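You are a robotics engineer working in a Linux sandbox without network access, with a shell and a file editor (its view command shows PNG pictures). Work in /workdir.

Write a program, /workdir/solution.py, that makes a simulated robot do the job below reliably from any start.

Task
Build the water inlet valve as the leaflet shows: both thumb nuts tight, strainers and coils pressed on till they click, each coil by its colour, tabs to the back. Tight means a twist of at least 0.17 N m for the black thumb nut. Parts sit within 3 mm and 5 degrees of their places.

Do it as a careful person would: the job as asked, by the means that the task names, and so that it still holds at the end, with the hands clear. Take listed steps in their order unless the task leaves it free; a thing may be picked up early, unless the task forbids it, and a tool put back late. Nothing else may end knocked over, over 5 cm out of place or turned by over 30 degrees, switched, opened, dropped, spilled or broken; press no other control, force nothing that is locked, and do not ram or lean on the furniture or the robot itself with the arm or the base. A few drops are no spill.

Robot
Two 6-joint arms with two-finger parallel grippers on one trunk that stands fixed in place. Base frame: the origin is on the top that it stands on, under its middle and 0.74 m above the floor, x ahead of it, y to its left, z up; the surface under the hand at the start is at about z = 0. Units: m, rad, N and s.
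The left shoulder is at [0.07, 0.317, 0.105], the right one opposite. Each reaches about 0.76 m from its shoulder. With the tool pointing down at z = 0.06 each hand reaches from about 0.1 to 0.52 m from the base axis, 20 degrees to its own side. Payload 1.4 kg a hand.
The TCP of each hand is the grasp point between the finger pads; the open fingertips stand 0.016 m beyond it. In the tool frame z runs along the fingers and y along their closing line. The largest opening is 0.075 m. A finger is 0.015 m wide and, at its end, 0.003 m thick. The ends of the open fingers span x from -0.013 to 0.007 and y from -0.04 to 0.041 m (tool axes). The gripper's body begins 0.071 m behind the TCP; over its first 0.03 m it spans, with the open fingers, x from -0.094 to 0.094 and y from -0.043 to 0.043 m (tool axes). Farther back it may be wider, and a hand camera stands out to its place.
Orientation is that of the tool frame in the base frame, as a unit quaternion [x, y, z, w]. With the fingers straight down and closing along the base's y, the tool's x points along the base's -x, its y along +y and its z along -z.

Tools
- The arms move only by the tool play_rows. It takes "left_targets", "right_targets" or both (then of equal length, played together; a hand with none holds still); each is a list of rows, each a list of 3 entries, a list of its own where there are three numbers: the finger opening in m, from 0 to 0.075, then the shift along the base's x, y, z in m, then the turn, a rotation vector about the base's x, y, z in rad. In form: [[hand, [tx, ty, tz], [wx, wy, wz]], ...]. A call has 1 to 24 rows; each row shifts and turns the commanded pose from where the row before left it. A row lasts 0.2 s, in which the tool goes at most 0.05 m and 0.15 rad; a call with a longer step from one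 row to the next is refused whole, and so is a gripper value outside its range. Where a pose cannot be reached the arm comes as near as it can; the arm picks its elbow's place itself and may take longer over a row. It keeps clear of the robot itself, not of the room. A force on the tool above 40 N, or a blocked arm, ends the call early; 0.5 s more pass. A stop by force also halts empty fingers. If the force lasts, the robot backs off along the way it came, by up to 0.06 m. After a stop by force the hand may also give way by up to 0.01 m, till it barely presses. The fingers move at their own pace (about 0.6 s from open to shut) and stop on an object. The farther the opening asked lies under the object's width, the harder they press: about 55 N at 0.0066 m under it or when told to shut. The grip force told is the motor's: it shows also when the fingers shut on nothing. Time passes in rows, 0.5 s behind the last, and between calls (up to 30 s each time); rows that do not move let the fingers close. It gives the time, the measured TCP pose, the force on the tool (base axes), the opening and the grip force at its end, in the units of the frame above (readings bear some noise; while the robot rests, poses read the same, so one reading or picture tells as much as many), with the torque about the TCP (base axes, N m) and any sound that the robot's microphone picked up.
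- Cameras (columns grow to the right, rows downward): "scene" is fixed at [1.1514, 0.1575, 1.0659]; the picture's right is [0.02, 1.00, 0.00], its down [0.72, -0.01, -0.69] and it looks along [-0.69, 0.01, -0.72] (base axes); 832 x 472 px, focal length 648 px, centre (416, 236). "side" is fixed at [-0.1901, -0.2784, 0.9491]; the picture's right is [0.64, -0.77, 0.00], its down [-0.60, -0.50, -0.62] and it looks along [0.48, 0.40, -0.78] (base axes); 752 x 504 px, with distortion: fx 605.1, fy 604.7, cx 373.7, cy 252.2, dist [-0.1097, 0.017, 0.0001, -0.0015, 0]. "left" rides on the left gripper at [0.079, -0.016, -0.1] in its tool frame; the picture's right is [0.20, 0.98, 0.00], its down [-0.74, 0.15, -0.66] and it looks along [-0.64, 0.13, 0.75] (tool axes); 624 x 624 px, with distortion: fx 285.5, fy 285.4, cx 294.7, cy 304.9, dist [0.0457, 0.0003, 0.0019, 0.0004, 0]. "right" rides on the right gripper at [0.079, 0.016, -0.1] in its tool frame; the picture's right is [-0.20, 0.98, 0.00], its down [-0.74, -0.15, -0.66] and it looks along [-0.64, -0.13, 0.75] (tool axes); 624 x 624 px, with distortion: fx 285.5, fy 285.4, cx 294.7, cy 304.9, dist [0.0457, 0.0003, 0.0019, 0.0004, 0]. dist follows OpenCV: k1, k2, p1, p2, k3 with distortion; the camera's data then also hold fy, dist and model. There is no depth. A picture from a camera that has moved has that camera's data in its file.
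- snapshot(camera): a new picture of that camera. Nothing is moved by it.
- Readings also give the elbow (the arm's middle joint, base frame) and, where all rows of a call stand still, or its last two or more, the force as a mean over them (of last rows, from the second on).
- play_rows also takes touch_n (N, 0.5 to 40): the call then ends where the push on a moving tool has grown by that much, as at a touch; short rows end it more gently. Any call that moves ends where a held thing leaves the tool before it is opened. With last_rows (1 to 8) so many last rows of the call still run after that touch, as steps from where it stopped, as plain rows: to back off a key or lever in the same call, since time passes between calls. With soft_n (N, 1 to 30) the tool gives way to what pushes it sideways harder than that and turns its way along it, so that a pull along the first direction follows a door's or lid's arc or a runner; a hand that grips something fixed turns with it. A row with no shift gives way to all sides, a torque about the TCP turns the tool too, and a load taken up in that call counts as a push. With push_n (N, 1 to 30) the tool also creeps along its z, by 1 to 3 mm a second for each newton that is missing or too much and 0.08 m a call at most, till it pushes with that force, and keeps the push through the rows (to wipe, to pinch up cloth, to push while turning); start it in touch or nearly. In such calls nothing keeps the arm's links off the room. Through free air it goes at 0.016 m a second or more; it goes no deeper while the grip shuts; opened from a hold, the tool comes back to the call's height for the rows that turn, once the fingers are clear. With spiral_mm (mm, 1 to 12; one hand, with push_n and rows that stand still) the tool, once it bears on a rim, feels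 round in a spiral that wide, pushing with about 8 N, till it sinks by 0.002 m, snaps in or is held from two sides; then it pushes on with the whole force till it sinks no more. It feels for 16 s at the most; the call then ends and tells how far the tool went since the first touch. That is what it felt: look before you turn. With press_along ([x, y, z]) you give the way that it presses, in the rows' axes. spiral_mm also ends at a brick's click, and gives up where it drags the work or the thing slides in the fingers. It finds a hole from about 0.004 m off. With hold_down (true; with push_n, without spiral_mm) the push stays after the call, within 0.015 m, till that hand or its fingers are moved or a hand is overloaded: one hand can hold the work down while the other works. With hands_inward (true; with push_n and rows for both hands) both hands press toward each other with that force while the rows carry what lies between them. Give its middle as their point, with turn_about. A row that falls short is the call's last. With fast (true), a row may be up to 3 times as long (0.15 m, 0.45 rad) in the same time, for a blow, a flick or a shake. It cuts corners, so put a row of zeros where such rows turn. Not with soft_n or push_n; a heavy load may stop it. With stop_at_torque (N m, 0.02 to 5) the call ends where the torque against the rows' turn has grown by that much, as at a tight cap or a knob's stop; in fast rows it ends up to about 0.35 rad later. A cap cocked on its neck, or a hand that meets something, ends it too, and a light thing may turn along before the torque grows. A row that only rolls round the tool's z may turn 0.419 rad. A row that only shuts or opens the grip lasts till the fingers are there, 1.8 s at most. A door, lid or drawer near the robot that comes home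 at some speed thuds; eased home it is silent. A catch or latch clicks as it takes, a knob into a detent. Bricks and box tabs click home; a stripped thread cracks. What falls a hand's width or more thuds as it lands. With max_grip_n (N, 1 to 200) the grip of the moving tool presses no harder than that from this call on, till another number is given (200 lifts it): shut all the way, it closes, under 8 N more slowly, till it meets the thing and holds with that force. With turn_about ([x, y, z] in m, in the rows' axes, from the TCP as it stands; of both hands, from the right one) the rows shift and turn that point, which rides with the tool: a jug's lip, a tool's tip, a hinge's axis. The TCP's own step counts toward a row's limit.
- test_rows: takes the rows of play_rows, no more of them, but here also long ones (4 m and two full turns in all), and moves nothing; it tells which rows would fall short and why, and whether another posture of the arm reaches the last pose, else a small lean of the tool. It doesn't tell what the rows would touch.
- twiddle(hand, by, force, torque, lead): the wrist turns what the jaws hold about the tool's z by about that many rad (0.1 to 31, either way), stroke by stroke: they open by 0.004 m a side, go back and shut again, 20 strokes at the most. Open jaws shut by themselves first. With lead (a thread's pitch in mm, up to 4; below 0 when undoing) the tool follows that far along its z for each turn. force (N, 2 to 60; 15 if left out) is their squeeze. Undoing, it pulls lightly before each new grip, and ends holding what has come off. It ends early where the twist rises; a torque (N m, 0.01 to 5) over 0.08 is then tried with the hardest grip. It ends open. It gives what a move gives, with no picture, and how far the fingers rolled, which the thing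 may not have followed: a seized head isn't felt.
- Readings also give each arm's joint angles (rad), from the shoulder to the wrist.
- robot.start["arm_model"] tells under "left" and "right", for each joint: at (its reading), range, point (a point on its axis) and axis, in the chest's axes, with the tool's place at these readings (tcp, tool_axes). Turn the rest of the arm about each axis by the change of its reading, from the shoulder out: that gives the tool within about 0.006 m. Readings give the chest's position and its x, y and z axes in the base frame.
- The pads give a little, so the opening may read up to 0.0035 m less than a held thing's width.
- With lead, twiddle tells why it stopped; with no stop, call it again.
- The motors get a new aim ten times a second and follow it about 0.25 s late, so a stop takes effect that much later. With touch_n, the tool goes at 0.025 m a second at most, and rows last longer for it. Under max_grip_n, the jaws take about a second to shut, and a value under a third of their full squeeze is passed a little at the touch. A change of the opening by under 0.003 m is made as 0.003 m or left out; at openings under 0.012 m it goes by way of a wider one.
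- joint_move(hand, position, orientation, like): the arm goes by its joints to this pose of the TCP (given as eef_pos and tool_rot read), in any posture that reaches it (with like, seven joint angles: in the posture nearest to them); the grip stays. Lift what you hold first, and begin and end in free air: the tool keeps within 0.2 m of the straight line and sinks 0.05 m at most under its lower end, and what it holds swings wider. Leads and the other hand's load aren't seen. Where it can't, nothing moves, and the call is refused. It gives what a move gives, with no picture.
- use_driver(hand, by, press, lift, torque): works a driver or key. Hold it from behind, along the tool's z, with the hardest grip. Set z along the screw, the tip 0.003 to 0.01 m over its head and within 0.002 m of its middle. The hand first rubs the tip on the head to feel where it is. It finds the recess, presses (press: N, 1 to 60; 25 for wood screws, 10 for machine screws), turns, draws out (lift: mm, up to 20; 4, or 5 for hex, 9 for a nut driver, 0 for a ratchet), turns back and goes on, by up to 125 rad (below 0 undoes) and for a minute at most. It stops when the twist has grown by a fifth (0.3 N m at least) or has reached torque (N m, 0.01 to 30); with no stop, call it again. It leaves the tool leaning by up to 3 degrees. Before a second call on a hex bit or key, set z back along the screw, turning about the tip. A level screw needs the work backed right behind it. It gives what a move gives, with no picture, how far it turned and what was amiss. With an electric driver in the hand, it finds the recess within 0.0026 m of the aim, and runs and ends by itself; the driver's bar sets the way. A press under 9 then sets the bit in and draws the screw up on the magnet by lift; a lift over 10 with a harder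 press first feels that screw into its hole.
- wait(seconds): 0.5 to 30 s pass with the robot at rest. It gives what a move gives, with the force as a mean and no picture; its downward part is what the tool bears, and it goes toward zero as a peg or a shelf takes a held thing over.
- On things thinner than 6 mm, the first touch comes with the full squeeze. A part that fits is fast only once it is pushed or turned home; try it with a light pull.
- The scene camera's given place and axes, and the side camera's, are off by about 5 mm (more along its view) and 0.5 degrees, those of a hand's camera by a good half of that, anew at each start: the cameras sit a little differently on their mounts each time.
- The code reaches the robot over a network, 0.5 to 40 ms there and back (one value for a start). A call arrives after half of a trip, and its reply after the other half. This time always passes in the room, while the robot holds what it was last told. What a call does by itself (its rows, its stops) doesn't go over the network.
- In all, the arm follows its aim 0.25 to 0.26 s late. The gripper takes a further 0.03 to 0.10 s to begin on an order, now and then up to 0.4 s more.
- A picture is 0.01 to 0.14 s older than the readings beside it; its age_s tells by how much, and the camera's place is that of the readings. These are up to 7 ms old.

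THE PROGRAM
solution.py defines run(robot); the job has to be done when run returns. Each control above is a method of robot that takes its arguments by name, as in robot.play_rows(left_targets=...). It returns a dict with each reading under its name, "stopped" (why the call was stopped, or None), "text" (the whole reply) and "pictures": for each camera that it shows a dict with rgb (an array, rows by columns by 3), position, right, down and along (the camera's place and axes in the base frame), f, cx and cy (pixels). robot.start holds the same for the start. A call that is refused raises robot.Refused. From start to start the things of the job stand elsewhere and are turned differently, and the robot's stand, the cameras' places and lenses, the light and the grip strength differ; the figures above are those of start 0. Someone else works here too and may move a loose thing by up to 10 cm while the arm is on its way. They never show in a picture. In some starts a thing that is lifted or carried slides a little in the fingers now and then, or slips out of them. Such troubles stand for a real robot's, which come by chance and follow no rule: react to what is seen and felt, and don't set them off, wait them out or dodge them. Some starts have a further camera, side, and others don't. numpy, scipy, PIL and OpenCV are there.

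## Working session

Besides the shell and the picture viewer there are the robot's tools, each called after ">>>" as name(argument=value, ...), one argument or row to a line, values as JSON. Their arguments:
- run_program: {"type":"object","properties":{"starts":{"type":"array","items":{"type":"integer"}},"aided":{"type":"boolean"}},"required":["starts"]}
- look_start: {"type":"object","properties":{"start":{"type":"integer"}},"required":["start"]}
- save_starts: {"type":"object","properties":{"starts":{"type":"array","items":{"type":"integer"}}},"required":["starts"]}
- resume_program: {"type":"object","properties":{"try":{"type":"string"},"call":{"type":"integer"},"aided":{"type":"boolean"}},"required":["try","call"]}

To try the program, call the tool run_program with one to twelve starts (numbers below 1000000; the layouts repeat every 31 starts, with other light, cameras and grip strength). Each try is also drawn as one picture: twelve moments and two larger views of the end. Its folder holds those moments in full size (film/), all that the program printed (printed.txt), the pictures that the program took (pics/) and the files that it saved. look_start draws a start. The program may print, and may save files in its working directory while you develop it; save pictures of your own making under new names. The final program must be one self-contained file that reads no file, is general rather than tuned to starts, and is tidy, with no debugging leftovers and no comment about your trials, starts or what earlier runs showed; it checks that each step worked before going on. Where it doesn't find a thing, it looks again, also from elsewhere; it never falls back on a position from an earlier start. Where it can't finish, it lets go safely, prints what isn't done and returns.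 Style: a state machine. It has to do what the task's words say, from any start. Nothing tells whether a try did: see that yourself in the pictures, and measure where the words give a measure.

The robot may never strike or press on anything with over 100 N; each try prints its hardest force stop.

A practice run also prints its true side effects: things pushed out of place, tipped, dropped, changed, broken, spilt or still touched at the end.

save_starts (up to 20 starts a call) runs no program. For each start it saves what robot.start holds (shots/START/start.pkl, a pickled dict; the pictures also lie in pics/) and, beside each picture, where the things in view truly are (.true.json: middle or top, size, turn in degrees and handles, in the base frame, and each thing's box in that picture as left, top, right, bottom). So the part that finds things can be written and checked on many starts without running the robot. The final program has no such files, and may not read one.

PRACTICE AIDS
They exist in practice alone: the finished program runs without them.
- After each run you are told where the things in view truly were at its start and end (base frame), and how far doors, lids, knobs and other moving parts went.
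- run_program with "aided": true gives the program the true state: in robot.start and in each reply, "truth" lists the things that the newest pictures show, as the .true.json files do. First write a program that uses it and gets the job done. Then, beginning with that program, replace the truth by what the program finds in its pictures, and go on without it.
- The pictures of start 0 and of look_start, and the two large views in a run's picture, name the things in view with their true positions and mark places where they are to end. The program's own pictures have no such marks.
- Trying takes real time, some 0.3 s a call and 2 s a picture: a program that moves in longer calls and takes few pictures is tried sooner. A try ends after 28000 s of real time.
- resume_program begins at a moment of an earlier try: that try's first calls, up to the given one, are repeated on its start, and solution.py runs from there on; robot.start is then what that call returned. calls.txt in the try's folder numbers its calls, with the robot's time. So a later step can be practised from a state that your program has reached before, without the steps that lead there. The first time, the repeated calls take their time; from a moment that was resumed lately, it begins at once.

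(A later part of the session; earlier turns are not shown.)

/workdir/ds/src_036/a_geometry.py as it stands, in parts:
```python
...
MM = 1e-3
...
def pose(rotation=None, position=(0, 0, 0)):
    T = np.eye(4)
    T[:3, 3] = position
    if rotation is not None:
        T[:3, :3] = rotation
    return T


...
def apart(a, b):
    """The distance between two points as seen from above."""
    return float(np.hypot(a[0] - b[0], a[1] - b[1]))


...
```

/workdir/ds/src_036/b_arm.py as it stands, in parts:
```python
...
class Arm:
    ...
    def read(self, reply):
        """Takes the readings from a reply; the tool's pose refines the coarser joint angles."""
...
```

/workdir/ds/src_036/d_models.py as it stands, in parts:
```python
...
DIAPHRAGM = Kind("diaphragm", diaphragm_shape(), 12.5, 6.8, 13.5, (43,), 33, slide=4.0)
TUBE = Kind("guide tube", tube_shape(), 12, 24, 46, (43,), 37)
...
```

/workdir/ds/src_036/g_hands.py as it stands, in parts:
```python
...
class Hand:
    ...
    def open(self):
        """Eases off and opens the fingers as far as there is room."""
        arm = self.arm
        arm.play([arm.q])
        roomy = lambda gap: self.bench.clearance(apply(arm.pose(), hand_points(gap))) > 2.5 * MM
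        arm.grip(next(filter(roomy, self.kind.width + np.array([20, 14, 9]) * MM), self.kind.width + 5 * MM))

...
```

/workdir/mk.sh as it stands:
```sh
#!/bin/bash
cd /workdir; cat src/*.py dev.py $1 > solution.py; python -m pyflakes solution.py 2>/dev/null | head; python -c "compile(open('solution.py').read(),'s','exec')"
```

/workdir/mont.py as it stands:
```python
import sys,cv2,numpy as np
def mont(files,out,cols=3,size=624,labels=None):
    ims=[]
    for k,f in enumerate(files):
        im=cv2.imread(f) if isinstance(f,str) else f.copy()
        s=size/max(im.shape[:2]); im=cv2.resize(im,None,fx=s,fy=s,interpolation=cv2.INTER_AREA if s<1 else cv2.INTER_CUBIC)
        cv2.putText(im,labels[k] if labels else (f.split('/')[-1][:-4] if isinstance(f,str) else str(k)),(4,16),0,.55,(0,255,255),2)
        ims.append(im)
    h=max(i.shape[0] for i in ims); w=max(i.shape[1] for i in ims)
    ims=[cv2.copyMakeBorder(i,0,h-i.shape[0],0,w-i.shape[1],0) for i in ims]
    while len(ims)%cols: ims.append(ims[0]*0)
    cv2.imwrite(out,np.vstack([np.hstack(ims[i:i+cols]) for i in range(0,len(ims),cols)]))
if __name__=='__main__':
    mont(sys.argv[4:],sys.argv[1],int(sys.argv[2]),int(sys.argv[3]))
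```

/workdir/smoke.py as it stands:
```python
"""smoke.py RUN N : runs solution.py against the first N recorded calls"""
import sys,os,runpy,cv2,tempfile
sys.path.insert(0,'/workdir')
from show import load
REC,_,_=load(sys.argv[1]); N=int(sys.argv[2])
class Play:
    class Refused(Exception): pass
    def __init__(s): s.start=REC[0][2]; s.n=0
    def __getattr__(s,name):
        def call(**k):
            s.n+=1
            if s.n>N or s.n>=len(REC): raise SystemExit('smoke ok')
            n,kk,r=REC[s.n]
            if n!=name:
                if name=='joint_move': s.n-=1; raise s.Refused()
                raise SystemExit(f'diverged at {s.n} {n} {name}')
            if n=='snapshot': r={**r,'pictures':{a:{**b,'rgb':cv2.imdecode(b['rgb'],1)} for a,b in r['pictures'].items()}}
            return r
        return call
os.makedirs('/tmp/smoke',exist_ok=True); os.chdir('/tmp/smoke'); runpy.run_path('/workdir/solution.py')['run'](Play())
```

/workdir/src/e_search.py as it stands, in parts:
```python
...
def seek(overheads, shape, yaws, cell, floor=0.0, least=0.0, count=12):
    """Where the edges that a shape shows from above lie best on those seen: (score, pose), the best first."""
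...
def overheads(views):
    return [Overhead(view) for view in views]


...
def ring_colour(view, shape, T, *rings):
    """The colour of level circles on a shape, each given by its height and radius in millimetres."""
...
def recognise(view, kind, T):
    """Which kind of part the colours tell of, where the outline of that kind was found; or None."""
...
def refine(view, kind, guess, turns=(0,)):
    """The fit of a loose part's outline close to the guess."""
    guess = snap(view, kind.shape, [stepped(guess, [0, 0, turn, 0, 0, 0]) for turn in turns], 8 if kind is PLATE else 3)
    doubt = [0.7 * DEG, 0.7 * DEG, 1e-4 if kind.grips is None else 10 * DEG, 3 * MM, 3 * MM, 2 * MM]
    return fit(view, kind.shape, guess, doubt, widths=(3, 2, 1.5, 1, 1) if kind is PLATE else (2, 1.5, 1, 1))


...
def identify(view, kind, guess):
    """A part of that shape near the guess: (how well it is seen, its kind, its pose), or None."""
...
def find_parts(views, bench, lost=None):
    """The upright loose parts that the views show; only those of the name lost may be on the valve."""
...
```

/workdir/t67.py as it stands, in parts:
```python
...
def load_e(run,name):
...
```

```bash
cd /workdir && grep -a -E "PARTS|SETBACK|SURVEYED" runs/036_start335/log.txt | cut -c1-700 | head; cat > t109.py <<'EOF'
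import sys
exec(open('/workdir/t67.py').read().split("if __name__")[0])
b,views,tr=load_e(sys.argv[1],'first')
parts=find_parts(views,b)
for p in parts: print(p.kind.name,p.position*1e3)
K={'tube':TUBE,'diaphragm':DIAPHRAGM}[sys.argv[2]]
for a in tr:
    if sys.argv[2] in a['name']:
        print(a['name'],a['centre'])
        for i,top in enumerate(overheads(views)):
            for sc,g in seek([top],K.shape,[0],MM,3*MM,0.16):
                if apart(g[:3,3],a['centre'])<.035:
                    f=refine(top.view,K,g); v=top.view
                    c=lambda h,r: ring_colour(v,K.shape,f.pose,(h,r))
                    print('   view',i,round(sc,2),f.pose[:3,3]*1e3,round(f.quality,2),c(13.9,11),c(0,23),recognise(v,K,f.pose) is K,(identify(v,K,g) or [0])[0], v.tint)
EOF
python t109.py 036_start335 tube; python t109.py 035_start9 diaphragm | tail -22
```

```text
SURVEYED 19 19
PARTS [('diaphragm', [255.0, 398.0, 6.0], 0), ('red coil', [278.0, -83.0, 3.0], -139), ('thumb nut', [430.0, -113.0, 2.0], 0), ('blue coil', [265.0, -23.0, 3.0], -90), ('strainer', [396.0, 415.0, 4.0], 0), ('diaphragm', [125.0, 419.0, 2.0], 0), ('thumb nut', [424.0, -34.0, 4.0], 0), ('strainer', [394.0, 486.0, 3.0], 0), ('diaphragm', [260.0, 536.0, 6.0], 0), ('guide tube', [323.0, 401.0, 4.0], 0), ('clamp plate', [357.0, -97.0, 17.0], 90), ('guide tube', [322.0, 471.0, 5.0], 0), ('white coil', [274.0, -188.0, 3.0], 25)]
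SURVEYED 51 22
PARTS [('red coil', [277.0, -83.0, 3.0], -139), ('thumb nut', [425.0, -31.0, 2.0], 0), ('thumb nut', [427.0, -110.0, 2.0], 0), ('blue coil', [260.0, -21.0, 6.0], -88), ('strainer', [395.0, 414.0, 4.0], 0), ('diaphragm', [125.0, 419.0, 4.0], 0), ('diaphragm', [260.0, 535.0, 6.0], 0), ('diaphragm', [255.0, 398.0, 6.0], 0), ('clamp plate', [358.0, -96.0, 17.0], 90), ('guide tube', [323.0, 401.0, 3.0], 0), ('guide tube', [323.0, 471.0, 4.0], 0), ('strainer', [396.0, 485.0, 4.0], 0), ('white coil', [273.0, -188.0, 3.0], 25), ('guide tube', [324.0, 541.0, 5.0], 0)]
SETBACK in pick: the diaphragm is no longer where it was [call 312 pic 69] 
SURVEYED 71 2
PARTS [('strainer', [396.0, 414.0, 3.0], 0), ('guide tube', [325.0, 470.0, 4.0], 0), ('diaphragm', [238.0, 456.0, 6.0], 0), ('strainer', [396.0, 485.0, 4.0], 0), ('guide tube', [325.0, 540.0, 5.0], 0), ('guide tube', [325.0, 399.0, 3.0], 0)]
diaphragm [254.914 398.138   5.864]
red coil [278.408 -83.355   3.223]
thumb nut [ 429.903 -112.947    2.229]
blue coil [264.984 -22.814   3.05 ]
strainer [395.815 415.02    3.69 ]
diaphragm [124.567 419.138   2.337]
thumb nut [423.517 -33.967   4.428]
strainer [393.753 486.481   2.639]
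diaphragm [259.706 535.865   6.157]
guide tube [322.56  400.749   3.802]
clamp plate [357.31  -97.386  17.082]
guide tube [322.363 470.831   4.64 ]
white coil [ 274.    -187.977    3.017]
guide tube [0.326, 0.53, 0.027]
guide tube [0.326, 0.46, 0.027]
   view 3 0.26 [322.363 470.831   4.64 ] 0.79 [199.659 210.337 221.956] [207.286 196.295 167.866] True 0.7326685391612968 [1.04 0.99 0.97]
guide tube [0.326, 0.39, 0.027]
   view 3 0.32 [322.56  400.749   3.802] 0.86 [197.308 206.601 216.874] [209.651 200.203 171.204] True 0.8059451516126512 [1.04 0.99 0.97]
   view 4 0.32 [325.432 399.371   3.353] 0.84 [169.777 179.665 192.429] [173.534 165.584 144.09 ] True 0.7936793349516915 [1.051 0.991 0.958]
   view 5 0.33 [325.412 398.617   3.779] 0.84 [148.561 163.048 180.399] [158.489 157.503 143.533] True 0.803759777915993 [1.093 0.99  0.917]
   view 7 0.25 [325.509 398.314   3.272] 0.85 [148.991 154.563 160.078] [149.528 138.361 111.52 ] True 0.7463375893353199 [1.029 0.991 0.981]
diaphragm [182.978 142.789   3.112]
diaphragm [ 90.509 365.156   1.083]
strainer [323.343 157.811   2.821]
diaphragm [ 85.761 184.869   3.029]
thumb nut [ 347.401 -371.215    2.504]
guide tube [253.006 140.455   3.817]
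guide tube [251.523 284.639   2.706]
guide tube [252.057 213.542   3.228]
white coil [ 211.975 -452.256    2.762]
clamp plate [ 287.527 -351.686   12.426]
diaphragm [0.121, 0.362, 0.007]
   view 1 0.44 [ 90.509 365.156   1.083] 0.88 [ 96.523  98.856 100.726] [139.72 147.49 148.8 ] True 0.8209090708490512 [0.999 0.994 1.007]
   view 7 0.36 [ 95.406 361.2     0.635] 0.8 [102.087 108.538 109.916] [109.658 115.837 117.276] True 0.6950045865810512 [1.009 0.99  1.001]
diaphragm [0.109, 0.186, 0.007]
   view 7 0.46 [ 85.762 185.723   1.278] 0.79 [76.687 80.148 80.469] [131.133 140.054 142.79 ] True 0.7404173722089289 [1.009 0.99  1.001]
   view 8 0.5 [ 85.761 184.869   3.029] 0.84 [54.91  57.731 61.848] [135.81  145.981 152.318] True 0.8145788006289847 [1.027 0.991 0.983]
   view 9 0.46 [ 85.607 184.039   2.348] 0.84 [40.088 40.485 42.331] [114.611 119.381 120.744] True 0.807385130227552 [1.001 0.993 1.006]
diaphragm [0.206, 0.14, 0.011]
   view 5 0.46 [182.978 142.789   3.112] 0.89 [135.33  136.639 132.898] [197.114 192.398 175.593] True 0.8236533682082391 [1.027 0.995 0.979]
   view 7 0.5 [183.009 141.016   4.752] 0.84 [59.99  61.82  62.905] [156.036 147.593 124.137] True 0.8225914293798359 [1.009 0.99  1.001]
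   view 8 0.45 [183.11  140.066   4.504] 0.86 [67.675 70.578 72.442] [155.816 151.283 135.156] True 0.8231073310940559 [1.027 0.991 0.983]
   view 9 0.48 [182.904 139.571   5.366] 0.83 [73.313 74.88  76.839] [174.747 165.262 144.034] True 0.8053711823254025 [1.001 0.993 1.006]
```

```bash
cd /workdir && cp -r src ds/src_038; ./mk.sh; python smoke.py 028_start52 130 2>&1 | tail -2
```

```text
smoke ok
```

>>> run_program(
  starts=[348,349,351,352,353,354,355,357,358,359,360,361],
  aided=true,
)

```text
start 348: the program ran to its end; ended at 1708 s after 1148 calls; force stops 0; side effects: none; picture: runs/038_start348/film.png
truly, at the start (base frame, m): valve body middle [0.262, 0.178, 0.033], turned 43.0 degrees; diaphragm middle [0.182, 0.491, 0.007], turned 10.0 degrees; guide tube middle [0.326, 0.53, 0.027], turned -90.0 degrees; diaphragm middle [0.264, 0.561, 0.011], turned 10.0 degrees; guide tube middle [0.326, 0.46, 0.027], turned -90.0 degrees; diaphragm middle [0.256, 0.39, 0.011], turned -90.0 degrees; guide tube middle [0.326, 0.39, 0.027], turned -90.0 degrees; clamp plate middle [0.354, -0.1, 0.018], turned -90.0 degrees; black thumb nut middle [0.421, -0.04, 0.011], turned -90.0 degrees; strainer middle [0.396, 0.475, 0.013], turned -90.0 degrees; black thumb nut middle [0.421, -0.12, 0.011], turned -90.0 degrees; strainer middle [0.396, 0.405, 0.013], turned -90.0 degrees; red coil middle [0.26, -0.1, 0.019], turned -90.0 degrees; white coil middle [0.223, -0.192, 0.019], turned 26.0 degrees; blue coil middle [0.26, -0.028, 0.019], turned -90.0 degrees; coil tray middle [0.334, -0.1, 0.008], turned -90.0 degrees
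truly, at the end (base frame, m): valve body middle [0.261, 0.179, 0.033], turned 44.0 degrees; diaphragm middle [0.251, 0.189, 0.04], turned -99.0 degrees; guide tube middle [0.284, 0.22, 0.06], turned 179.0 degrees; diaphragm middle [0.285, 0.22, 0.04], turned -126.0 degrees; guide tube middle [0.251, 0.188, 0.06], turned -165.0 degrees; diaphragm middle [0.218, 0.157, 0.04], turned -165.0 degrees; guide tube middle [0.218, 0.157, 0.06], turned -149.0 degrees; clamp plate middle [0.251, 0.188, 0.053], turned 44.0 degrees; black thumb nut middle [0.188, 0.128, 0.061], turned -13.0 degrees; strainer middle [0.298, 0.174, 0.034], turned 135.0 degrees; black thumb nut middle [0.315, 0.25, 0.061], turned -98.0 degrees; strainer middle [0.264, 0.142, 0.034], turned 134.0 degrees; red coil middle [0.216, 0.16, 0.07], turned 43.0 degrees; white coil middle [0.249, 0.191, 0.07], turned 44.0 degrees; blue coil middle [0.282, 0.223, 0.07], turned 43.0 degrees; seal tray middle [0.334, 0.46, 0.007], turned -90.0 degrees
Setback: the diaphragm is no longer where it was.
The valve is built.

start 349: the program ran to its end; ended at 1842 s after 1260 calls; force stops 0; side effects: none; picture: runs/038_start349/film.png
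truly, at the start (base frame, m): valve body middle [0.251, -0.08, 0.033], turned -149.0 degrees; diaphragm middle [0.163, 0.375, 0.007], turned 108.0 degrees; guide tube middle [0.276, 0.28, 0.027], turned -90.0 degrees; diaphragm middle [0.206, 0.21, 0.011], turned -90.0 degrees; guide tube middle [0.276, 0.21, 0.027], turned -90.0 degrees; diaphragm middle [0.206, 0.14, 0.011], turned -90.0 degrees; guide tube middle [0.276, 0.14, 0.027], turned -90.0 degrees; clamp plate middle [0.298, -0.345, 0.018], turned -88.0 degrees; black thumb nut middle [0.363, -0.283, 0.011], turned -88.0 degrees; strainer middle [0.346, 0.225, 0.013], turned -90.0 degrees; black thumb nut middle [0.366, -0.363, 0.011], turned -88.0 degrees; strainer middle [0.346, 0.155, 0.013], turned -90.0 degrees; red coil middle [0.2, -0.368, 0.019], turned -61.0 degrees; white coil middle [0.206, -0.421, 0.019], turned -88.0 degrees; blue coil middle [0.201, -0.277, 0.019], turned -88.0 degrees; coil tray middle [0.278, -0.346, 0.008], turned -88.0 degrees
truly, at the end (base frame, m): valve body middle [0.251, -0.08, 0.033], turned -149.0 degrees; diaphragm middle [0.22, -0.115, 0.04], turned 22.0 degrees; guide tube middle [0.219, -0.116, 0.06], turned -134.0 degrees; diaphragm middle [0.258, -0.093, 0.04], turned -73.0 degrees; guide tube middle [0.258, -0.092, 0.06], turned -73.0 degrees; diaphragm middle [0.298, -0.069, 0.04], turned -148.0 degrees; guide tube middle [0.298, -0.068, 0.06], turned -73.0 degrees; clamp plate middle [0.258, -0.092, 0.053], turned 31.0 degrees; black thumb nut middle [0.334, -0.047, 0.061], turned 98.0 degrees; strainer middle [0.217, -0.067, 0.034], turned -29.0 degrees; black thumb nut middle [0.183, -0.138, 0.061], turned 98.0 degrees; strainer middle [0.256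, -0.044, 0.034], turned -29.0 degrees; red coil middle [0.3, -0.072, 0.07], turned -148.0 degrees; white coil middle [0.26, -0.095, 0.07], turned -147.0 degrees; blue coil middle [0.221, -0.119, 0.07], turned -149.0 degrees; coil tray middle [0.278, -0.346, 0.008], turned -88.0 degrees
The valve is built.

start 351: the program ran to its end; ended at 1845 s after 1204 calls; force stops 0; side effects: none; picture: runs/038_start351/film.png
truly, at the start (base frame, m): valve body middle [0.339, 0.162, 0.033], turned 22.0 degrees; diaphragm middle [0.236, 0.45, 0.011], turned 163.0 degrees; guide tube middle [0.326, 0.53, 0.027], turned -90.0 degrees; diaphragm middle [0.109, 0.61, 0.007], turned 53.0 degrees; guide tube middle [0.326, 0.46, 0.027], turned -90.0 degrees; diaphragm middle [0.256, 0.39, 0.011], turned -90.0 degrees; guide tube middle [0.326, 0.39, 0.027], turned -90.0 degrees; clamp plate middle [0.354, -0.1, 0.018], turned -90.0 degrees; black thumb nut middle [0.421, -0.04, 0.011], turned -90.0 degrees; strainer middle [0.396, 0.475, 0.013], turned -90.0 degrees; black thumb nut middle [0.421, -0.12, 0.011], turned -90.0 degrees; strainer middle [0.396, 0.405, 0.013], turned -90.0 degrees; red coil middle [0.249, -0.132, 0.019], turned 169.0 degrees; white coil middle [0.274, -0.206, 0.019], turned -38.0 degrees; blue coil middle [0.26, -0.028, 0.019], turned -90.0 degrees; seal tray middle [0.334, 0.46, 0.007], turned -90.0 degrees
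truly, at the end (base frame, m): valve body middle [0.339, 0.162, 0.033], turned 22.0 degrees; guide tube middle [0.376, 0.193, 0.06], turned 158.0 degrees; diaphragm middle [0.376, 0.192, 0.04], turned -103.0 degrees; guide tube middle [0.333, 0.174, 0.06], turned 173.0 degrees; diaphragm middle [0.291, 0.157, 0.04], turned 173.0 degrees; guide tube middle [0.291, 0.158, 0.06], turned -171.0 degrees; clamp plate middle [0.333, 0.175, 0.053], turned 23.0 degrees; black thumb nut middle [0.252, 0.141, 0.061], turned -57.0 degrees; strainer middle [0.371, 0.144, 0.034], turned 128.0 degrees; black thumb nut middle [0.415, 0.208, 0.061], turned -151.0 degrees; strainer middle [0.329, 0.126, 0.034], turned 128.0 degrees; red coil middle [0.29, 0.161, 0.07], turned 23.0 degrees; white coil middle [0.332, 0.178, 0.07], turned 23.0 degrees; blue coil middle [0.375, 0.196, 0.07], turned 22.0 degrees; seal tray middle [0.334, 0.46, 0.007], turned -90.0 degrees; valve leaflet middle [0.593, 0.204, 0.133], turned -88.0 degrees
The valve is built.

start 352: the program ran to its end; ended at 1583 s after 1070 calls; force stops 0; side effects: none; picture: runs/038_start352/film.png
truly, at the start (base frame, m): valve body middle [0.241, 0.197, 0.033], turned 24.0 degrees; diaphragm middle [0.223, 0.528, 0.011], turned -143.0 degrees; guide tube middle [0.326, 0.53, 0.027], turned -90.0 degrees; diaphragm middle [0.256, 0.46, 0.011], turned -90.0 degrees; guide tube middle [0.326, 0.46, 0.027], turned -90.0 degrees; diaphragm middle [0.256, 0.39, 0.011], turned -90.0 degrees; guide tube middle [0.326, 0.39, 0.027], turned -90.0 degrees; clamp plate middle [0.354, -0.1, 0.018], turned -90.0 degrees; black thumb nut middle [0.421, -0.04, 0.011], turned -90.0 degrees; strainer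 middle [0.396, 0.475, 0.013], turned -90.0 degrees; black thumb nut middle [0.421, -0.12, 0.011], turned -90.0 degrees; strainer middle [0.396, 0.405, 0.013], turned -90.0 degrees; red coil middle [0.26, -0.1, 0.019], turned -90.0 degrees; white coil middle [0.26, -0.172, 0.019], turned -90.0 degrees; blue coil middle [0.26, -0.028, 0.019], turned -90.0 degrees; coil tray middle [0.334, -0.1, 0.008], turned -90.0 degrees
truly, at the end (base frame, m): valve body middle [0.24, 0.197, 0.033], turned 25.0 degrees; diaphragm middle [0.276, 0.229, 0.04], turned 152.0 degrees; guide tube middle [0.276, 0.229, 0.06], turned 160.0 degrees; diaphragm middle [0.234, 0.209, 0.04], turned 161.0 degrees; guide tube middle [0.234, 0.21, 0.06], turned 177.0 degrees; diaphragm middle [0.193, 0.19, 0.04], turned 175.0 degrees; guide tube middle [0.192, 0.191, 0.06], turned -170.0 degrees; clamp plate middle [0.234, 0.209, 0.053], turned 25.0 degrees; black thumb nut middle [0.154, 0.172, 0.061], turned 117.0 degrees; strainer middle [0.273, 0.18, 0.034], turned 115.0 degrees; black thumb nut middle [0.314, 0.246, 0.061], turned -29.0 degrees; strainer middle [0.231, 0.161, 0.034], turned 115.0 degrees; red coil middle [0.191, 0.193, 0.07], turned 25.0 degrees; white coil middle [0.233, 0.213, 0.07], turned 25.0 degrees; blue coil middle [0.274, 0.232, 0.07], turned 25.0 degrees; seal tray middle [0.334, 0.46, 0.007], turned -90.0 degrees
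The valve is built.

start 353: the program ran to its end; ended at 1741 s after 1221 calls; force stops 0; side effects: none; picture: runs/038_start353/film.png
truly, at the start (base frame, m): valve body middle [0.317, 0.175, 0.033], turned 16.0 degrees; diaphragm middle [0.245, 0.62, 0.007], turned -95.0 degrees; guide tube middle [0.326, 0.53, 0.027], turned -90.0 degrees; diaphragm middle [0.184, 0.598, 0.007], turned 75.0 degrees; guide tube middle [0.326, 0.46, 0.027], turned -90.0 degrees; diaphragm middle [0.256, 0.39, 0.011], turned -90.0 degrees; guide tube middle [0.326, 0.39, 0.027], turned -90.0 degrees; clamp plate middle [0.354, -0.1, 0.018], turned -90.0 degrees; black thumb nut middle [0.421, -0.04, 0.011], turned -90.0 degrees; strainer middle [0.396, 0.475, 0.013], turned -90.0 degrees; black thumb nut middle [0.421, -0.12, 0.011], turned -90.0 degrees; strainer middle [0.396, 0.405, 0.013], turned -90.0 degrees; red coil middle [0.272, -0.092, 0.019], turned 6.0 degrees; white coil middle [0.232, -0.166, 0.019], turned 96.0 degrees; blue coil middle [0.26, -0.028, 0.019], turned -90.0 degrees; seal tray middle [0.334, 0.46, 0.007], turned -90.0 degrees
truly, at the end (base frame, m): valve body middle [0.317, 0.175, 0.033], turned 16.0 degrees; diaphragm middle [0.357, 0.201, 0.04], turned 131.0 degrees; guide tube middle [0.357, 0.202, 0.06], turned 151.0 degrees; diaphragm middle [0.313, 0.188, 0.04], turned -150.0 degrees; guide tube middle [0.312, 0.189, 0.06], turned 166.0 degrees; diaphragm middle [0.269, 0.175, 0.04], turned 164.0 degrees; guide tube middle [0.268, 0.176, 0.06], turned -178.0 degrees; clamp plate middle [0.312, 0.189, 0.053], turned 16.0 degrees; black thumb nut middle [0.228, 0.164, 0.061], turned -69.0 degrees; strainer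 middle [0.347, 0.154, 0.034], turned 106.0 degrees; black thumb nut middle [0.397, 0.213, 0.061], turned -21.0 degrees; strainer middle [0.303, 0.141, 0.034], turned 106.0 degrees; red coil middle [0.268, 0.179, 0.07], turned 17.0 degrees; white coil middle [0.312, 0.192, 0.07], turned 17.0 degrees; blue coil middle [0.356, 0.205, 0.07], turned 17.0 degrees; seal tray middle [0.334, 0.46, 0.007], turned -90.0 degrees
Setback: the red coil slipped out of the fingers.
The valve is built.

start 354: the program ran to its end; ended at 1647 s after 1116 calls; force stops 0; side effects: none; picture: runs/038_start354/film.png
truly, at the start (base frame, m): valve body middle [0.318, 0.178, 0.033], turned 17.0 degrees; diaphragm middle [0.063, 0.458, 0.007], turned 43.0 degrees; guide tube middle [0.326, 0.53, 0.027], turned -90.0 degrees; diaphragm middle [0.134, 0.42, 0.007], turned -171.0 degrees; guide tube middle [0.326, 0.46, 0.027], turned -90.0 degrees; diaphragm middle [0.256, 0.39, 0.011], turned -90.0 degrees; guide tube middle [0.326, 0.39, 0.027], turned -90.0 degrees; clamp plate middle [0.354, -0.1, 0.018], turned -90.0 degrees; black thumb nut middle [0.421, -0.04, 0.011], turned -90.0 degrees; strainer middle [0.396, 0.475, 0.013], turned -90.0 degrees; black thumb nut middle [0.421, -0.12, 0.011], turned -90.0 degrees; strainer middle [0.396, 0.405, 0.013], turned -90.0 degrees; red coil middle [0.26, -0.1, 0.019], turned -90.0 degrees; white coil middle [0.251, -0.197, 0.019], turned -38.0 degrees; blue coil middle [0.26, -0.028, 0.019], turned -90.0 degrees; coil tray middle [0.334, -0.1, 0.008], turned -90.0 degrees
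truly, at the end (base frame, m): valve body middle [0.318, 0.178, 0.033], turned 17.0 degrees; diaphragm middle [0.314, 0.191, 0.04], turned -135.0 degrees; guide tube middle [0.358, 0.205, 0.06], turned 152.0 degrees; diaphragm middle [0.27, 0.178, 0.04], turned 26.0 degrees; guide tube middle [0.314, 0.191, 0.06], turned 169.0 degrees; diaphragm middle [0.358, 0.205, 0.04], turned 167.0 degrees; guide tube middle [0.27, 0.177, 0.06], turned -177.0 degrees; clamp plate middle [0.314, 0.19, 0.053], turned 17.0 degrees; black thumb nut middle [0.23, 0.165, 0.061], turned 98.0 degrees; strainer middle [0.349, 0.157, 0.034], turned 108.0 degrees; black thumb nut middle [0.398, 0.217, 0.061], turned -38.0 degrees; strainer middle [0.305, 0.143, 0.034], turned 108.0 degrees; red coil middle [0.269, 0.181, 0.07], turned 18.0 degrees; white coil middle [0.313, 0.194, 0.07], turned 17.0 degrees; blue coil middle [0.357, 0.208, 0.07], turned 18.0 degrees; seal tray middle [0.334, 0.46, 0.007], turned -90.0 degrees
Setback: the white coil is no longer where it was.
The valve is built.

start 355: the program ran to its end; ended at 1739 s after 1201 calls; force stops 0; side effects: none; picture: runs/038_start355/film.png
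truly, at the start (base frame, m): valve body middle [0.304, 0.185, 0.033], turned 29.0 degrees; diaphragm middle [0.13, 0.475, 0.007], turned 50.0 degrees; guide tube middle [0.326, 0.53, 0.027], turned -90.0 degrees; diaphragm middle [0.173, 0.415, 0.007], turned 167.0 degrees; guide tube middle [0.326, 0.46, 0.027], turned -90.0 degrees; diaphragm middle [0.256, 0.39, 0.011], turned -90.0 degrees; guide tube middle [0.326, 0.39, 0.027], turned -90.0 degrees; clamp plate middle [0.354, -0.1, 0.018], turned -90.0 degrees; black thumb nut middle [0.421, -0.04, 0.011], turned -90.0 degrees; strainer middle [0.396, 0.475, 0.013], turned -90.0 degrees; black thumb nut middle [0.421, -0.12, 0.011], turned -90.0 degrees; strainer middle [0.396, 0.405, 0.013], turned -90.0 degrees; red coil middle [0.262, -0.109, 0.019], turned -94.0 degrees; white coil middle [0.264, -0.19, 0.019], turned 97.0 degrees; blue coil middle [0.26, -0.028, 0.019], turned -90.0 degrees; coil tray middle [0.334, -0.1, 0.008], turned -90.0 degrees
truly, at the end (base frame, m): valve body middle [0.303, 0.186, 0.033], turned 30.0 degrees; diaphragm middle [0.297, 0.198, 0.04], turned -84.0 degrees; guide tube middle [0.336, 0.221, 0.06], turned 165.0 degrees; diaphragm middle [0.257, 0.175, 0.04], turned 109.0 degrees; guide tube middle [0.296, 0.198, 0.06], turned -180.0 degrees; diaphragm middle [0.336, 0.22, 0.04], turned -179.0 degrees; guide tube middle [0.256, 0.175, 0.06], turned -162.0 degrees; clamp plate middle [0.296, 0.197, 0.053], turned 30.0 degrees; black thumb nut middle [0.22, 0.154, 0.061], turned 125.0 degrees; strainer middle [0.337, 0.172, 0.034], turned 136.0 degrees; black thumb nut middle [0.373, 0.242, 0.061], turned -11.0 degrees; strainer middle [0.298, 0.149, 0.034],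 turned 138.0 degrees; red coil middle [0.255, 0.178, 0.07], turned 30.0 degrees; white coil middle [0.294, 0.201, 0.07], turned 30.0 degrees; blue coil middle [0.334, 0.224, 0.07], turned 30.0 degrees; seal tray middle [0.334, 0.46, 0.007], turned -90.0 degrees
Setback: the guide tube at +46 mm does not go in.
The valve is built.

start 357: the program ran to its end; ended at 1595 s after 1065 calls; force stops 0; side effects: none; picture: runs/038_start357/film.png
truly, at the start (base frame, m): valve body middle [0.252, 0.184, 0.033], turned 150.0 degrees; diaphragm middle [0.245, 0.463, 0.011], turned 133.0 degrees; guide tube middle [0.326, 0.53, 0.027], turned -90.0 degrees; diaphragm middle [0.182, 0.509, 0.007], turned -35.0 degrees; guide tube middle [0.326, 0.46, 0.027], turned -90.0 degrees; diaphragm middle [0.256, 0.39, 0.011], turned -90.0 degrees; guide tube middle [0.326, 0.39, 0.027], turned -90.0 degrees; clamp plate middle [0.354, -0.1, 0.018], turned -90.0 degrees; black thumb nut middle [0.421, -0.04, 0.011], turned -90.0 degrees; strainer middle [0.396, 0.475, 0.013], turned -90.0 degrees; black thumb nut middle [0.421, -0.12, 0.011], turned -90.0 degrees; strainer middle [0.396, 0.405, 0.013], turned -90.0 degrees; red coil middle [0.234, -0.079, 0.019], turned -3.0 degrees; white coil middle [0.269, -0.185, 0.019], turned 17.0 degrees; blue coil middle [0.26, -0.028, 0.019], turned -90.0 degrees; coil tray middle [0.334, -0.1, 0.008], turned -90.0 degrees
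truly, at the end (base frame, m): valve body middle [0.252, 0.184, 0.033], turned 151.0 degrees; diaphragm middle [0.205, 0.195, 0.04], turned -32.0 degrees; guide tube middle [0.204, 0.195, 0.06], turned 106.0 degrees; diaphragm middle [0.245, 0.172, 0.04], turned -154.0 degrees; guide tube middle [0.245, 0.173, 0.06], turned 120.0 degrees; diaphragm middle [0.285, 0.15, 0.04], turned 121.0 degrees; guide tube middle [0.285, 0.15, 0.06], turned 136.0 degrees; clamp plate middle [0.245, 0.172, 0.053], turned -29.0 degrees; black thumb nut middle [0.322, 0.129, 0.061], turned 50.0 degrees; strainer middle [0.246, 0.221, 0.034], turned -120.0 degrees; black thumb nut middle [0.168, 0.215, 0.061], turned -54.0 degrees; strainer middle [0.286, 0.198, 0.034], turned -119.0 degrees; red coil middle [0.283, 0.146, 0.07], turned 150.0 degrees; white coil middle [0.243, 0.169, 0.07], turned 151.0 degrees; blue coil middle [0.203, 0.192, 0.07], turned 151.0 degrees; seal tray middle [0.334, 0.46, 0.007], turned -90.0 degrees
The valve is built.

start 358: the program ran to its end; ended at 2029 s after 1448 calls; force stops 0; side effects: none; picture: runs/038_start358/film.png
truly, at the start (base frame, m): valve body middle [0.224, -0.076, 0.033], turned -136.0 degrees; diaphragm middle [0.172, 0.261, 0.011], turned -2.0 degrees; guide tube middle [0.276, 0.28, 0.027], turned -90.0 degrees; diaphragm middle [0.17, 0.191, 0.011], turned 107.0 degrees; guide tube middle [0.276, 0.21, 0.027], turned -90.0 degrees; diaphragm middle [0.206, 0.14, 0.011], turned -90.0 degrees; guide tube middle [0.276, 0.14, 0.027], turned -90.0 degrees; clamp plate middle [0.304, -0.35, 0.018], turned -90.0 degrees; black thumb nut middle [0.371, -0.29, 0.011], turned -90.0 degrees; strainer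 middle [0.346, 0.225, 0.013], turned -90.0 degrees; black thumb nut middle [0.371, -0.37, 0.011], turned -90.0 degrees; strainer middle [0.346, 0.155, 0.013], turned -90.0 degrees; red coil middle [0.21, -0.35, 0.019], turned -90.0 degrees; white coil middle [0.167, -0.404, 0.02], turned 87.0 degrees; blue coil middle [0.21, -0.278, 0.019], turned -90.0 degrees; coil tray middle [0.284, -0.35, 0.008], turned -90.0 degrees
truly, at the end (base frame, m): valve body middle [0.224, -0.077, 0.033], turned -136.0 degrees; diaphragm middle [0.201, -0.119, 0.04], turned -52.0 degrees; guide tube middle [0.2, -0.119, 0.06], turned -150.0 degrees; diaphragm middle [0.234, -0.087, 0.04], turned 46.0 degrees; guide tube middle [0.233, -0.087, 0.06], turned -1.0 degrees; diaphragm middle [0.267, -0.055, 0.04], turned -136.0 degrees; guide tube middle [0.266, -0.055, 0.06], turned -136.0 degrees; clamp plate middle [0.233, -0.087, 0.053], turned 44.0 degrees; black thumb nut middle [0.297, -0.026, 0.061], turned -70.0 degrees; strainer middle [0.187, -0.072, 0.034], turned -1.0 degrees; black thumb nut middle [0.17, -0.148, 0.061], turned 110.0 degrees; strainer middle [0.22, -0.04, 0.034], turned -1.0 degrees; red coil middle [0.269, -0.057, 0.07], turned -136.0 degrees; white coil middle [0.236, -0.089, 0.07], turned -136.0 degrees; blue coil middle [0.203, -0.121, 0.07], turned -137.0 degrees; coil tray middle [0.284, -0.35, 0.008], turned -90.0 degrees
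Setback: the guide tube at +46 mm does not go in.
The valve is built.

start 359: the program ran to its end; ended at 1672 s after 1164 calls; force stops 0; side effects: none; picture: runs/038_start359/film.png
truly, at the start (base frame, m): valve body middle [0.339, 0.195, 0.033], turned -32.0 degrees; diaphragm middle [0.07, 0.529, 0.007], turned -36.0 degrees; guide tube middle [0.326, 0.53, 0.027], turned -90.0 degrees; diaphragm middle [0.239, 0.555, 0.011], turned -70.0 degrees; guide tube middle [0.326, 0.46, 0.027], turned -90.0 degrees; diaphragm middle [0.256, 0.39, 0.011], turned -90.0 degrees; guide tube middle [0.326, 0.39, 0.027], turned -90.0 degrees; clamp plate middle [0.354, -0.1, 0.018], turned -90.0 degrees; black thumb nut middle [0.421, -0.04, 0.011], turned -90.0 degrees; strainer middle [0.396, 0.475, 0.013], turned -90.0 degrees; black thumb nut middle [0.421, -0.12, 0.011], turned -90.0 degrees; strainer middle [0.396, 0.405, 0.013], turned -90.0 degrees; red coil middle [0.225, -0.122, 0.019], turned 75.0 degrees; white coil middle [0.233, -0.203, 0.019], turned 158.0 degrees; blue coil middle [0.26, -0.028, 0.019], turned -90.0 degrees; seal tray middle [0.334, 0.46, 0.007], turned -90.0 degrees
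truly, at the end (base frame, m): valve body middle [0.339, 0.195, 0.033], turned -32.0 degrees; diaphragm middle [0.346, 0.207, 0.04], turned -67.0 degrees; guide tube middle [0.385, 0.183, 0.06], turned -76.0 degrees; guide tube middle [0.346, 0.207, 0.06], turned -61.0 degrees; diaphragm middle [0.307, 0.231, 0.04], turned -60.0 degrees; guide tube middle [0.306, 0.231, 0.06], turned -45.0 degrees; clamp plate middle [0.345, 0.207, 0.053], turned -31.0 degrees; black thumb nut middle [0.271, 0.253, 0.061], turned -131.0 degrees; strainer middle [0.343, 0.158, 0.034], turned 107.0 degrees; black thumb nut middle [0.421, 0.161, 0.061], turned 32.0 degrees; strainer middle [0.304, 0.182, 0.034], turned 75.0 degrees; red coil middle [0.309, 0.234, 0.07], turned -31.0 degrees; white coil middle [0.348, 0.21, 0.07], turned -32.0 degrees; blue coil middle [0.387, 0.186, 0.07], turned -31.0 degrees; seal tray middle [0.334, 0.46, 0.007], turned -90.0 degrees; coil tray middle [0.334, -0.1, 0.008], turned -90.0 degrees
Setback: the strainer is no longer where it was.
The valve is built.

start 360: the program ran to its end; ended at 1088 s after 790 calls; force stops 0; side effects: none; picture: runs/038_start360/film.png
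truly, at the start (base frame, m): valve body middle [0.271, -0.047, 0.033], turned -178.0 degrees; diaphragm middle [0.177, 0.315, 0.007], turned 85.0 degrees; guide tube middle [0.326, 0.33, 0.027], turned -90.0 degrees; diaphragm middle [0.262, 0.414, 0.007], turned 104.0 degrees; guide tube middle [0.326, 0.26, 0.027], turned -90.0 degrees; diaphragm middle [0.256, 0.19, 0.011], turned -90.0 degrees; guide tube middle [0.326, 0.19, 0.027], turned -90.0 degrees; clamp plate middle [0.348, -0.28, 0.018], turned -89.0 degrees; black thumb nut middle [0.414, -0.22, 0.011], turned -89.0 degrees; strainer middle [0.396, 0.275, 0.013], turned -90.0 degrees; black thumb nut middle [0.415, -0.3, 0.011], turned -89.0 degrees; strainer middle [0.396, 0.205, 0.013], turned -90.0 degrees; red coil middle [0.248, -0.311, 0.019], turned 167.0 degrees; white coil middle [0.225, -0.369, 0.019], turned 80.0 degrees; blue coil middle [0.253, -0.21, 0.019], turned -89.0 degrees; seal tray middle [0.334, 0.26, 0.007], turned -90.0 degrees
truly, at the end (base frame, m): valve body middle [0.271, -0.047, 0.033], turned -178.0 degrees; diaphragm middle [0.272, -0.062, 0.04], turned 102.0 degrees; guide tube middle [0.326, 0.33, 0.027], turned -90.0 degrees; diaphragm middle [0.226, -0.063, 0.045], turned -31.0 degrees; guide tube middle [0.326, 0.26, 0.027], turned -90.0 degrees; diaphragm middle [0.317, -0.059, 0.04], turned -102.0 degrees; guide tube middle [0.326, 0.19, 0.027], turned -90.0 degrees; clamp plate middle [0.348, -0.28, 0.018], turned -89.0 degrees; black thumb nut middle [0.414, -0.22, 0.011], turned -89.0 degrees; strainer middle [0.396, 0.275, 0.013], turned -90.0 degrees; black thumb nut middle [0.415, -0.3, 0.011], turned -89.0 degrees; strainer middle [0.396, 0.205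, 0.013], turned -90.0 degrees; red coil middle [0.248, -0.311, 0.019], turned 167.0 degrees; white coil middle [0.225, -0.369, 0.019], turned 80.0 degrees; blue coil middle [0.253, -0.21, 0.019], turned -89.0 degrees; coil tray middle [0.328, -0.281, 0.008], turned -89.0 degrees
Setback: the fingers did not get round the diaphragm.
Setback: the diaphragm at +46 mm is not home.
Setback: no diaphragm can be brought to its seat.
Setback: no diaphragm can be brought to its seat.
Setback: no diaphragm can be brought to its seat.
Setback: no diaphragm can be brought to its seat.
Setback: no diaphragm can be brought to its seat.
Not done: diaphragm at +46 mm, guide tube at -46 mm, guide tube at +0 mm, guide tube at +46 mm, clamp plate at +0 mm, thumb nut at -88 mm, thumb nut at +88 mm, strainer at -23 mm, strainer at +23 mm, red coil at -46 mm, white coil at +0 mm, blue coil at +46 mm.

start 361: the program ran to its end; ended at 1553 s after 1029 calls; force stops 0; side effects: none; picture: runs/038_start361/film.png
truly, at the start (base frame, m): valve body middle [0.336, 0.192, 0.033], turned -39.0 degrees; diaphragm middle [0.071, 0.491, 0.007], turned 72.0 degrees; guide tube middle [0.326, 0.53, 0.027], turned -90.0 degrees; diaphragm middle [0.149, 0.454, 0.007], turned -28.0 degrees; guide tube middle [0.326, 0.46, 0.027], turned -90.0 degrees; diaphragm middle [0.256, 0.39, 0.011], turned -90.0 degrees; guide tube middle [0.326, 0.39, 0.027], turned -90.0 degrees; clamp plate middle [0.351, -0.094, 0.018], turned -89.0 degrees; black thumb nut middle [0.417, -0.033, 0.011], turned -89.0 degrees; strainer middle [0.396, 0.475, 0.013], turned -90.0 degrees; black thumb nut middle [0.418, -0.113, 0.011], turned -89.0 degrees; strainer middle [0.396, 0.405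, 0.013], turned -90.0 degrees; red coil middle [0.264, -0.082, 0.019], turned -117.0 degrees; white coil middle [0.258, -0.167, 0.019], turned -89.0 degrees; blue coil middle [0.256, -0.023, 0.019], turned -89.0 degrees; seal tray middle [0.334, 0.46, 0.007], turned -90.0 degrees
truly, at the end (base frame, m): valve body middle [0.336, 0.192, 0.033], turned -39.0 degrees; diaphragm middle [0.38, 0.174, 0.04], turned 33.0 degrees; guide tube middle [0.38, 0.173, 0.06], turned -84.0 degrees; diaphragm middle [0.309, 0.231, 0.04], turned -53.0 degrees; guide tube middle [0.344, 0.203, 0.06], turned -91.0 degrees; diaphragm middle [0.345, 0.202, 0.04], turned -70.0 degrees; guide tube middle [0.308, 0.231, 0.06], turned -54.0 degrees; clamp plate middle [0.343, 0.202, 0.053], turned -39.0 degrees; black thumb nut middle [0.276, 0.258, 0.061], turned 55.0 degrees; strainer middle [0.335, 0.155, 0.034], turned 66.0 degrees; black thumb nut middle [0.413, 0.147, 0.061], turned 146.0 degrees; strainer middle [0.3, 0.184, 0.034], turned 66.0 degrees; red coil middle [0.311, 0.234, 0.07], turned -38.0 degrees; white coil middle [0.347, 0.205, 0.07], turned -39.0 degrees; blue coil middle [0.382, 0.176, 0.07], turned -38.0 degrees; seal tray middle [0.334, 0.46, 0.007], turned -90.0 degrees
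Setback: the guide tube is no longer where it was.
The valve is built.
```

```bash
cd /workdir && cat lg.sh show.py; grep -a -n "=====" runs/038_start360/log.txt | cut -c1-200; awk '/===== diaphragm at \+46/{f=1} f' runs/038_start360/log.txt | cut -c1-190 | head -90
```

```text
#!/bin/bash
# lg.sh RUN [pattern] : condensed log
for d in runs/$1*; do echo "## $d $(stat -c %y $d/log.txt | cut -c12-19)"; grep -E "${2:-=====|SETBACK|ENTER False|TIGHTEN|Traceback|Error|^calls|stopped|heard}" $d/log.txt | cut -c1-${3:-130}; done
"""show.py RUN n[,n..] [scale] [x0,y0,x1,y1] : hand pictures with fits"""
import sys,pickle,glob,cv2,numpy as np
from mont import mont
def load(run):
    d=sorted(glob.glob(f'/workdir/runs/{run}*'))[0]; REC=[]; FITS=[]
    for name in sorted(glob.glob(d+'/rec*.pkl')):
      f=open(name,'rb')
      try:
        while 1: REC.append(pickle.load(f))
      except (EOFError,pickle.UnpicklingError): pass
    if len(REC)==1: REC,FITS=REC[0]
    elif REC[-1][0]=='fits': FITS=REC.pop()[2]
    snaps=[r for r in REC if r[0]=='snapshot']; return REC,FITS,snaps
if __name__=='__main__':
    REC,FITS,snaps=load(sys.argv[1]); s=float(sys.argv[3]) if len(sys.argv)>3 else 1
    box=[int(v) for v in sys.argv[4].split(',')] if len(sys.argv)>4 and sys.argv[4]!='-' else None
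    ims=[]
    for n in map(int,sys.argv[2].split(',')):
        p=list(snaps[n-1][2]['pictures'].values())[0]; im=cv2.imdecode(p['rgb'],1)[:,:,::-1]
        x0,y0,x1,y1=box or (0,0,im.shape[1],im.shape[0])
        im=cv2.resize(np.ascontiguousarray(im[y0:y1,x0:x1]),None,fx=s,fy=s,interpolation=cv2.INTER_CUBIC if s>=1 else cv2.INTER_AREA)
        if len(sys.argv)<=5:
          for k,name,px,q in FITS:
            if k==n:
                for u in px: cv2.circle(im,tuple(np.rint((u-[x0,y0]+.5)*s-.5).astype(int).tolist()),1 if s>2 else 0,(0,255,0) if name=='valve' else (0,0,255),-1)
        cv2.putText(im,str(n),(4,16),0,.6,(0,255,255),2); ims.append(im)
    c=max(1,min(len(ims),int(1700//ims[0].shape[1]))); H=max(i.shape[0] for i in ims); W=max(i.shape[1] for i in ims)
    out=np.zeros((H*((len(ims)+c-1)//c),W*c,3),np.uint8)
    for i,im in enumerate(ims): out[i//c*H:i//c*H+im.shape[0],i%c*W:i%c*W+im.shape[1]]=im
    cv2.imwrite('/workdir/v/s.png',out)
33:===== diaphragm at -46 mm call 132 t 213.9 wall 245 left part [248.76 191.59   3.34] heading 330 lean 0 cost 0.00 place (array([170.,  58.]), -30)
41:===== diaphragm at -46 mm call 157 t 253.3 wall 285 right part [169.94  59.3    0.44] heading 105 lean 0 cost 0.00 place None
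57:===== diaphragm at +0 mm call 206 t 305.4 wall 352 left part [167.79 317.29   0.42] heading 30 lean 0 cost 1.81 place (array([170.,  58.]), -120)
68:===== diaphragm at +0 mm call 326 t 347.4 wall 420 left part [168.81 317.74   2.12] heading 315 lean -0.23 cost 6.17 place (array([170.,  58.]), 0)
76:===== diaphragm at +0 mm call 352 t 392.5 wall 458 right part [170.16  60.62   2.21] heading 75 lean 0 cost 0.00 place None
95:===== diaphragm at +46 mm call 392 t 441.2 wall 515 left part [252.67 415.94   0.35] heading 90 lean 0 cost 0.14 place (array([170.,  58.]), -150)
103:===== diaphragm at +46 mm call 416 t 478.2 wall 555 right part [169.86  59.09  -0.25] heading 225 lean 0 cost 0.00 place None
===== diaphragm at +46 mm call 392 t 441.2 wall 515 left part [252.67 415.94   0.35] heading 90 lean 0 cost 0.14 place (array([170.,  58.]), -150)
   fit#56 diaphragm q=0.78 n=90 at [252.76 417.02  -1.8 ] tilt 0.7 moved [-0.59  1.59 -2.15] [ 0.05 -0.   -0.  ]
   fit#57 diaphragm q=0.80 n=83 at [252.47 418.01  -2.32] tilt 0.7 moved [-0.29  1.   -0.52] [ 0.52 -0.04 -0.01]
   settle True calls=1 from [ 0.86  2.09 -2.54] [ 0.2  -0.34  0.09] to [-0.12 -0.71  0.4 ] [-0.4  -0.48  0.09]
 TAKEN gap 0.0103 held [ 0.82  0.03 21.99] tilt 0.6
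 HELD 58 [ 3.32  0.39 22.03] by [2.51 0.36 0.04] [ 0.07  0.1  -0.  ]
   settle True calls=0 from [-0.3  -1.13 -1.39] [-0.16 -0.26 -0.48] to [-0.3  -1.13 -1.39] [-0.16 -0.26 -0.48]
 LOWER short 1.3 F [ 0.8 -0.8  2.6]
===== diaphragm at +46 mm call 416 t 478.2 wall 555 right part [169.86  59.09  -0.25] heading 225 lean 0 cost 0.00 place None
   fit#60 diaphragm q=0.88 n=90 at [170.16  59.29   1.69] tilt 0.8 moved [-0.79 -0.66  1.94] [0.64 0.46 0.  ]
   fit#61 diaphragm q=0.84 n=87 at [168.73  58.75   1.95] tilt 1.0 moved [-0.01  0.06  0.27] [ 0.29 -0.02 -0.  ]
   settle True calls=2 from [-0.46 -0.62 -5.75] [-0.16 -0.14 -0.1 ] to [-0.41 -0.46 -0.54] [-0.31 -0.1  -0.1 ]
   settle True calls=3 from [-0.34 -0.22 -5.35] [-0.33 -0.09 -0.1 ] to [-0.44 -0.19 -0.67] [-0.07 -0.09 -0.09]
 TAKEN gap 0.0103 held [ 0.16  0.1  23.07] tilt 1.1
 HELD 62 [-0.83  2.13 22.94] by [-0.99  2.03 -0.13] [-0.11 -0.47  0.  ]
   fit#63 valve q=0.83 n=466 at [262.01 -47.13   1.43] tilt 1.3 moved [-1.02  1.31  1.43] [1.19 0.57 0.16]
   fit#63 valve q=0.84 n=466 at [262.   -47.12   1.44] tilt 1.3 moved [-0.01  0.01  0.01] [0.02 0.01 0.  ]
   settle True calls=9 from [ 2.54  0.53 -7.61] [ 1.04  0.38 -0.08] to [-0.13 -0.11 -0.16] [ 0.01 -0.12  0.11]
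   fit#64 valve q=0.86 n=461 at [263.04 -48.61   1.5 ] tilt 1.2 moved [ 1.03 -1.49  1.5 ] [ 1.09  0.47 -0.15]
   fit#64 valve q=0.86 n=462 at [263.03 -48.6    1.51] tilt 1.2 moved [-0.01  0.01  0.  ] [0.02 0.01 0.  ]
   settle True calls=6 from [ 0.78 -1.33 -0.15] [-0.12 -0.19 -0.04] to [-0.05  0.16 -0.59] [ 0.31  0.14 -0.04]
   fit#65 valve q=0.84 n=458 at [262.85 -48.56   1.51] tilt 1.2 moved [-0.18  0.04  1.51] [ 1.12  0.5  -0.  ]
   fit#65 valve q=0.84 n=458 at [262.84 -48.56   1.52] tilt 1.2 moved [-0.01  0.01  0.01] [ 0.02  0.01 -0.  ]
 ALIGNED [ 0.47 -0.36  3.  ] [-0.39 -0.13  0.05] call 455
 ENTER True [-1.15 -0.49 -3.32] F [-2.3 -4.3  3.2]
 LOWER short 3.3 F [1.7 1.6 3.3]
 INSEAT 66 [0.16 0.81 8.51] [-1.65 -0.37 -0.14]
   truth diaphragm [45.53 14.42 45.  ] yaw 147 tilt 24
SETBACK in check: the diaphragm at +46 mm is not home [call 462 pic 66] 
 INSEAT 67 [0.19 0.63 8.12] [-2.11 -0.42 -0.14]
   truth diaphragm [45.53 14.42 45.  ] yaw 147 tilt 24
 INSEAT 68 [0.17 0.93 8.71] [-1.16  0.47 -0.  ]
   truth diaphragm [45.53 14.42 45.  ] yaw 147 tilt 24
SETBACK in choose: no diaphragm can be brought to its seat [call 473 pic 68] 
SURVEYED 71 3
PARTS [('red coil', [247.0, -308.0, 6.0], 167), ('thumb nut', [410.0, -300.0, 4.0], 0), ('thumb nut', [410.0, -220.0, 4.0], 0), ('blue coil', [245.0, -211.0, 3.0], -90), ('white coil', [227.
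FALLEN [] TRUE [('diaphragm', 0, [0.272, -0.062, 0.04]), ('diaphragm', 24, [0.226, -0.063, 0.045]), ('diaphragm', 0, [0.317, -0.059, 0.04])]
SETBACK in choose: no diaphragm can be brought to its seat [call 503 pic 74] 
SURVEYED 94 20
TRAYS [([322.0, 264.0], 0), ([318.0, -282.0], 2)]
PARTS [('blue coil', [243.0, -210.0, 6.0], -88), ('thumb nut', [407.0, -218.0, 3.0], 0), ('thumb nut', [407.0, -304.0, 1.0], 0), ('red coil', [241.0, -311.0, 1.0], 168), ('strainer', [388.0,
FALLEN [('diaphragm', 134, [476.0, 143.0, 3.0], -179)] TRUE [('diaphragm', 0, [0.272, -0.062, 0.04]), ('diaphragm', 24, [0.226, -0.063, 0.045]), ('diaphragm', 0, [0.317, -0.059, 0.04])]
SETBACK in choose: no diaphragm can be brought to its seat [call 603 pic 97] 
SURVEYED 115 18
TRAYS [([318.0, -282.0], 2), ([324.0, 264.0], 0)]
PARTS [('blue coil', [243.0, -209.0, 6.0], -88), ('thumb nut', [410.0, -221.0, 3.0], 0), ('red coil', [243.0, -312.0, 5.0], 168), ('strainer', [389.0, 207.0, 1.0], 0), ('thumb nut', [410.0, 
FALLEN [('diaphragm', 134, [478.0, 150.0, 3.0], -178)] TRUE [('diaphragm', 0, [0.272, -0.062, 0.04]), ('diaphragm', 24, [0.226, -0.063, 0.045]), ('diaphragm', 0, [0.317, -0.059, 0.04])]
SETBACK in choose: no diaphragm can be brought to its seat [call 696 pic 118] 
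SURVEYED 136 18
TRAYS [([322.0, 264.0], 0), ([320.0, -280.0], 2)]
PARTS [('red coil', [241.0, -311.0, 4.0], 168), ('blue coil', [246.0, -210.0, 6.0], -89), ('thumb nut', [412.0, -220.0, 4.0], 0), ('thumb nut', [410.0, -300.0, 3.0], 0), ('clamp plate', [342
FALLEN [] TRUE [('diaphragm', 0, [0.272, -0.062, 0.04]), ('diaphragm', 24, [0.226, -0.063, 0.045]), ('diaphragm', 0, [0.317, -0.059, 0.04])]
SETBACK in choose: no diaphragm can be brought to its seat [call 788 pic 139] 
calls 790 pictures 139 t 1088.2 cpu 162.014134177 wall 1177.814458847046 MB 451
```

```bash
cd /workdir && python show.py 038_start360 61,62,65,66,67,68 2.6 200,230,410,440 x
```

```text
(no output)
```

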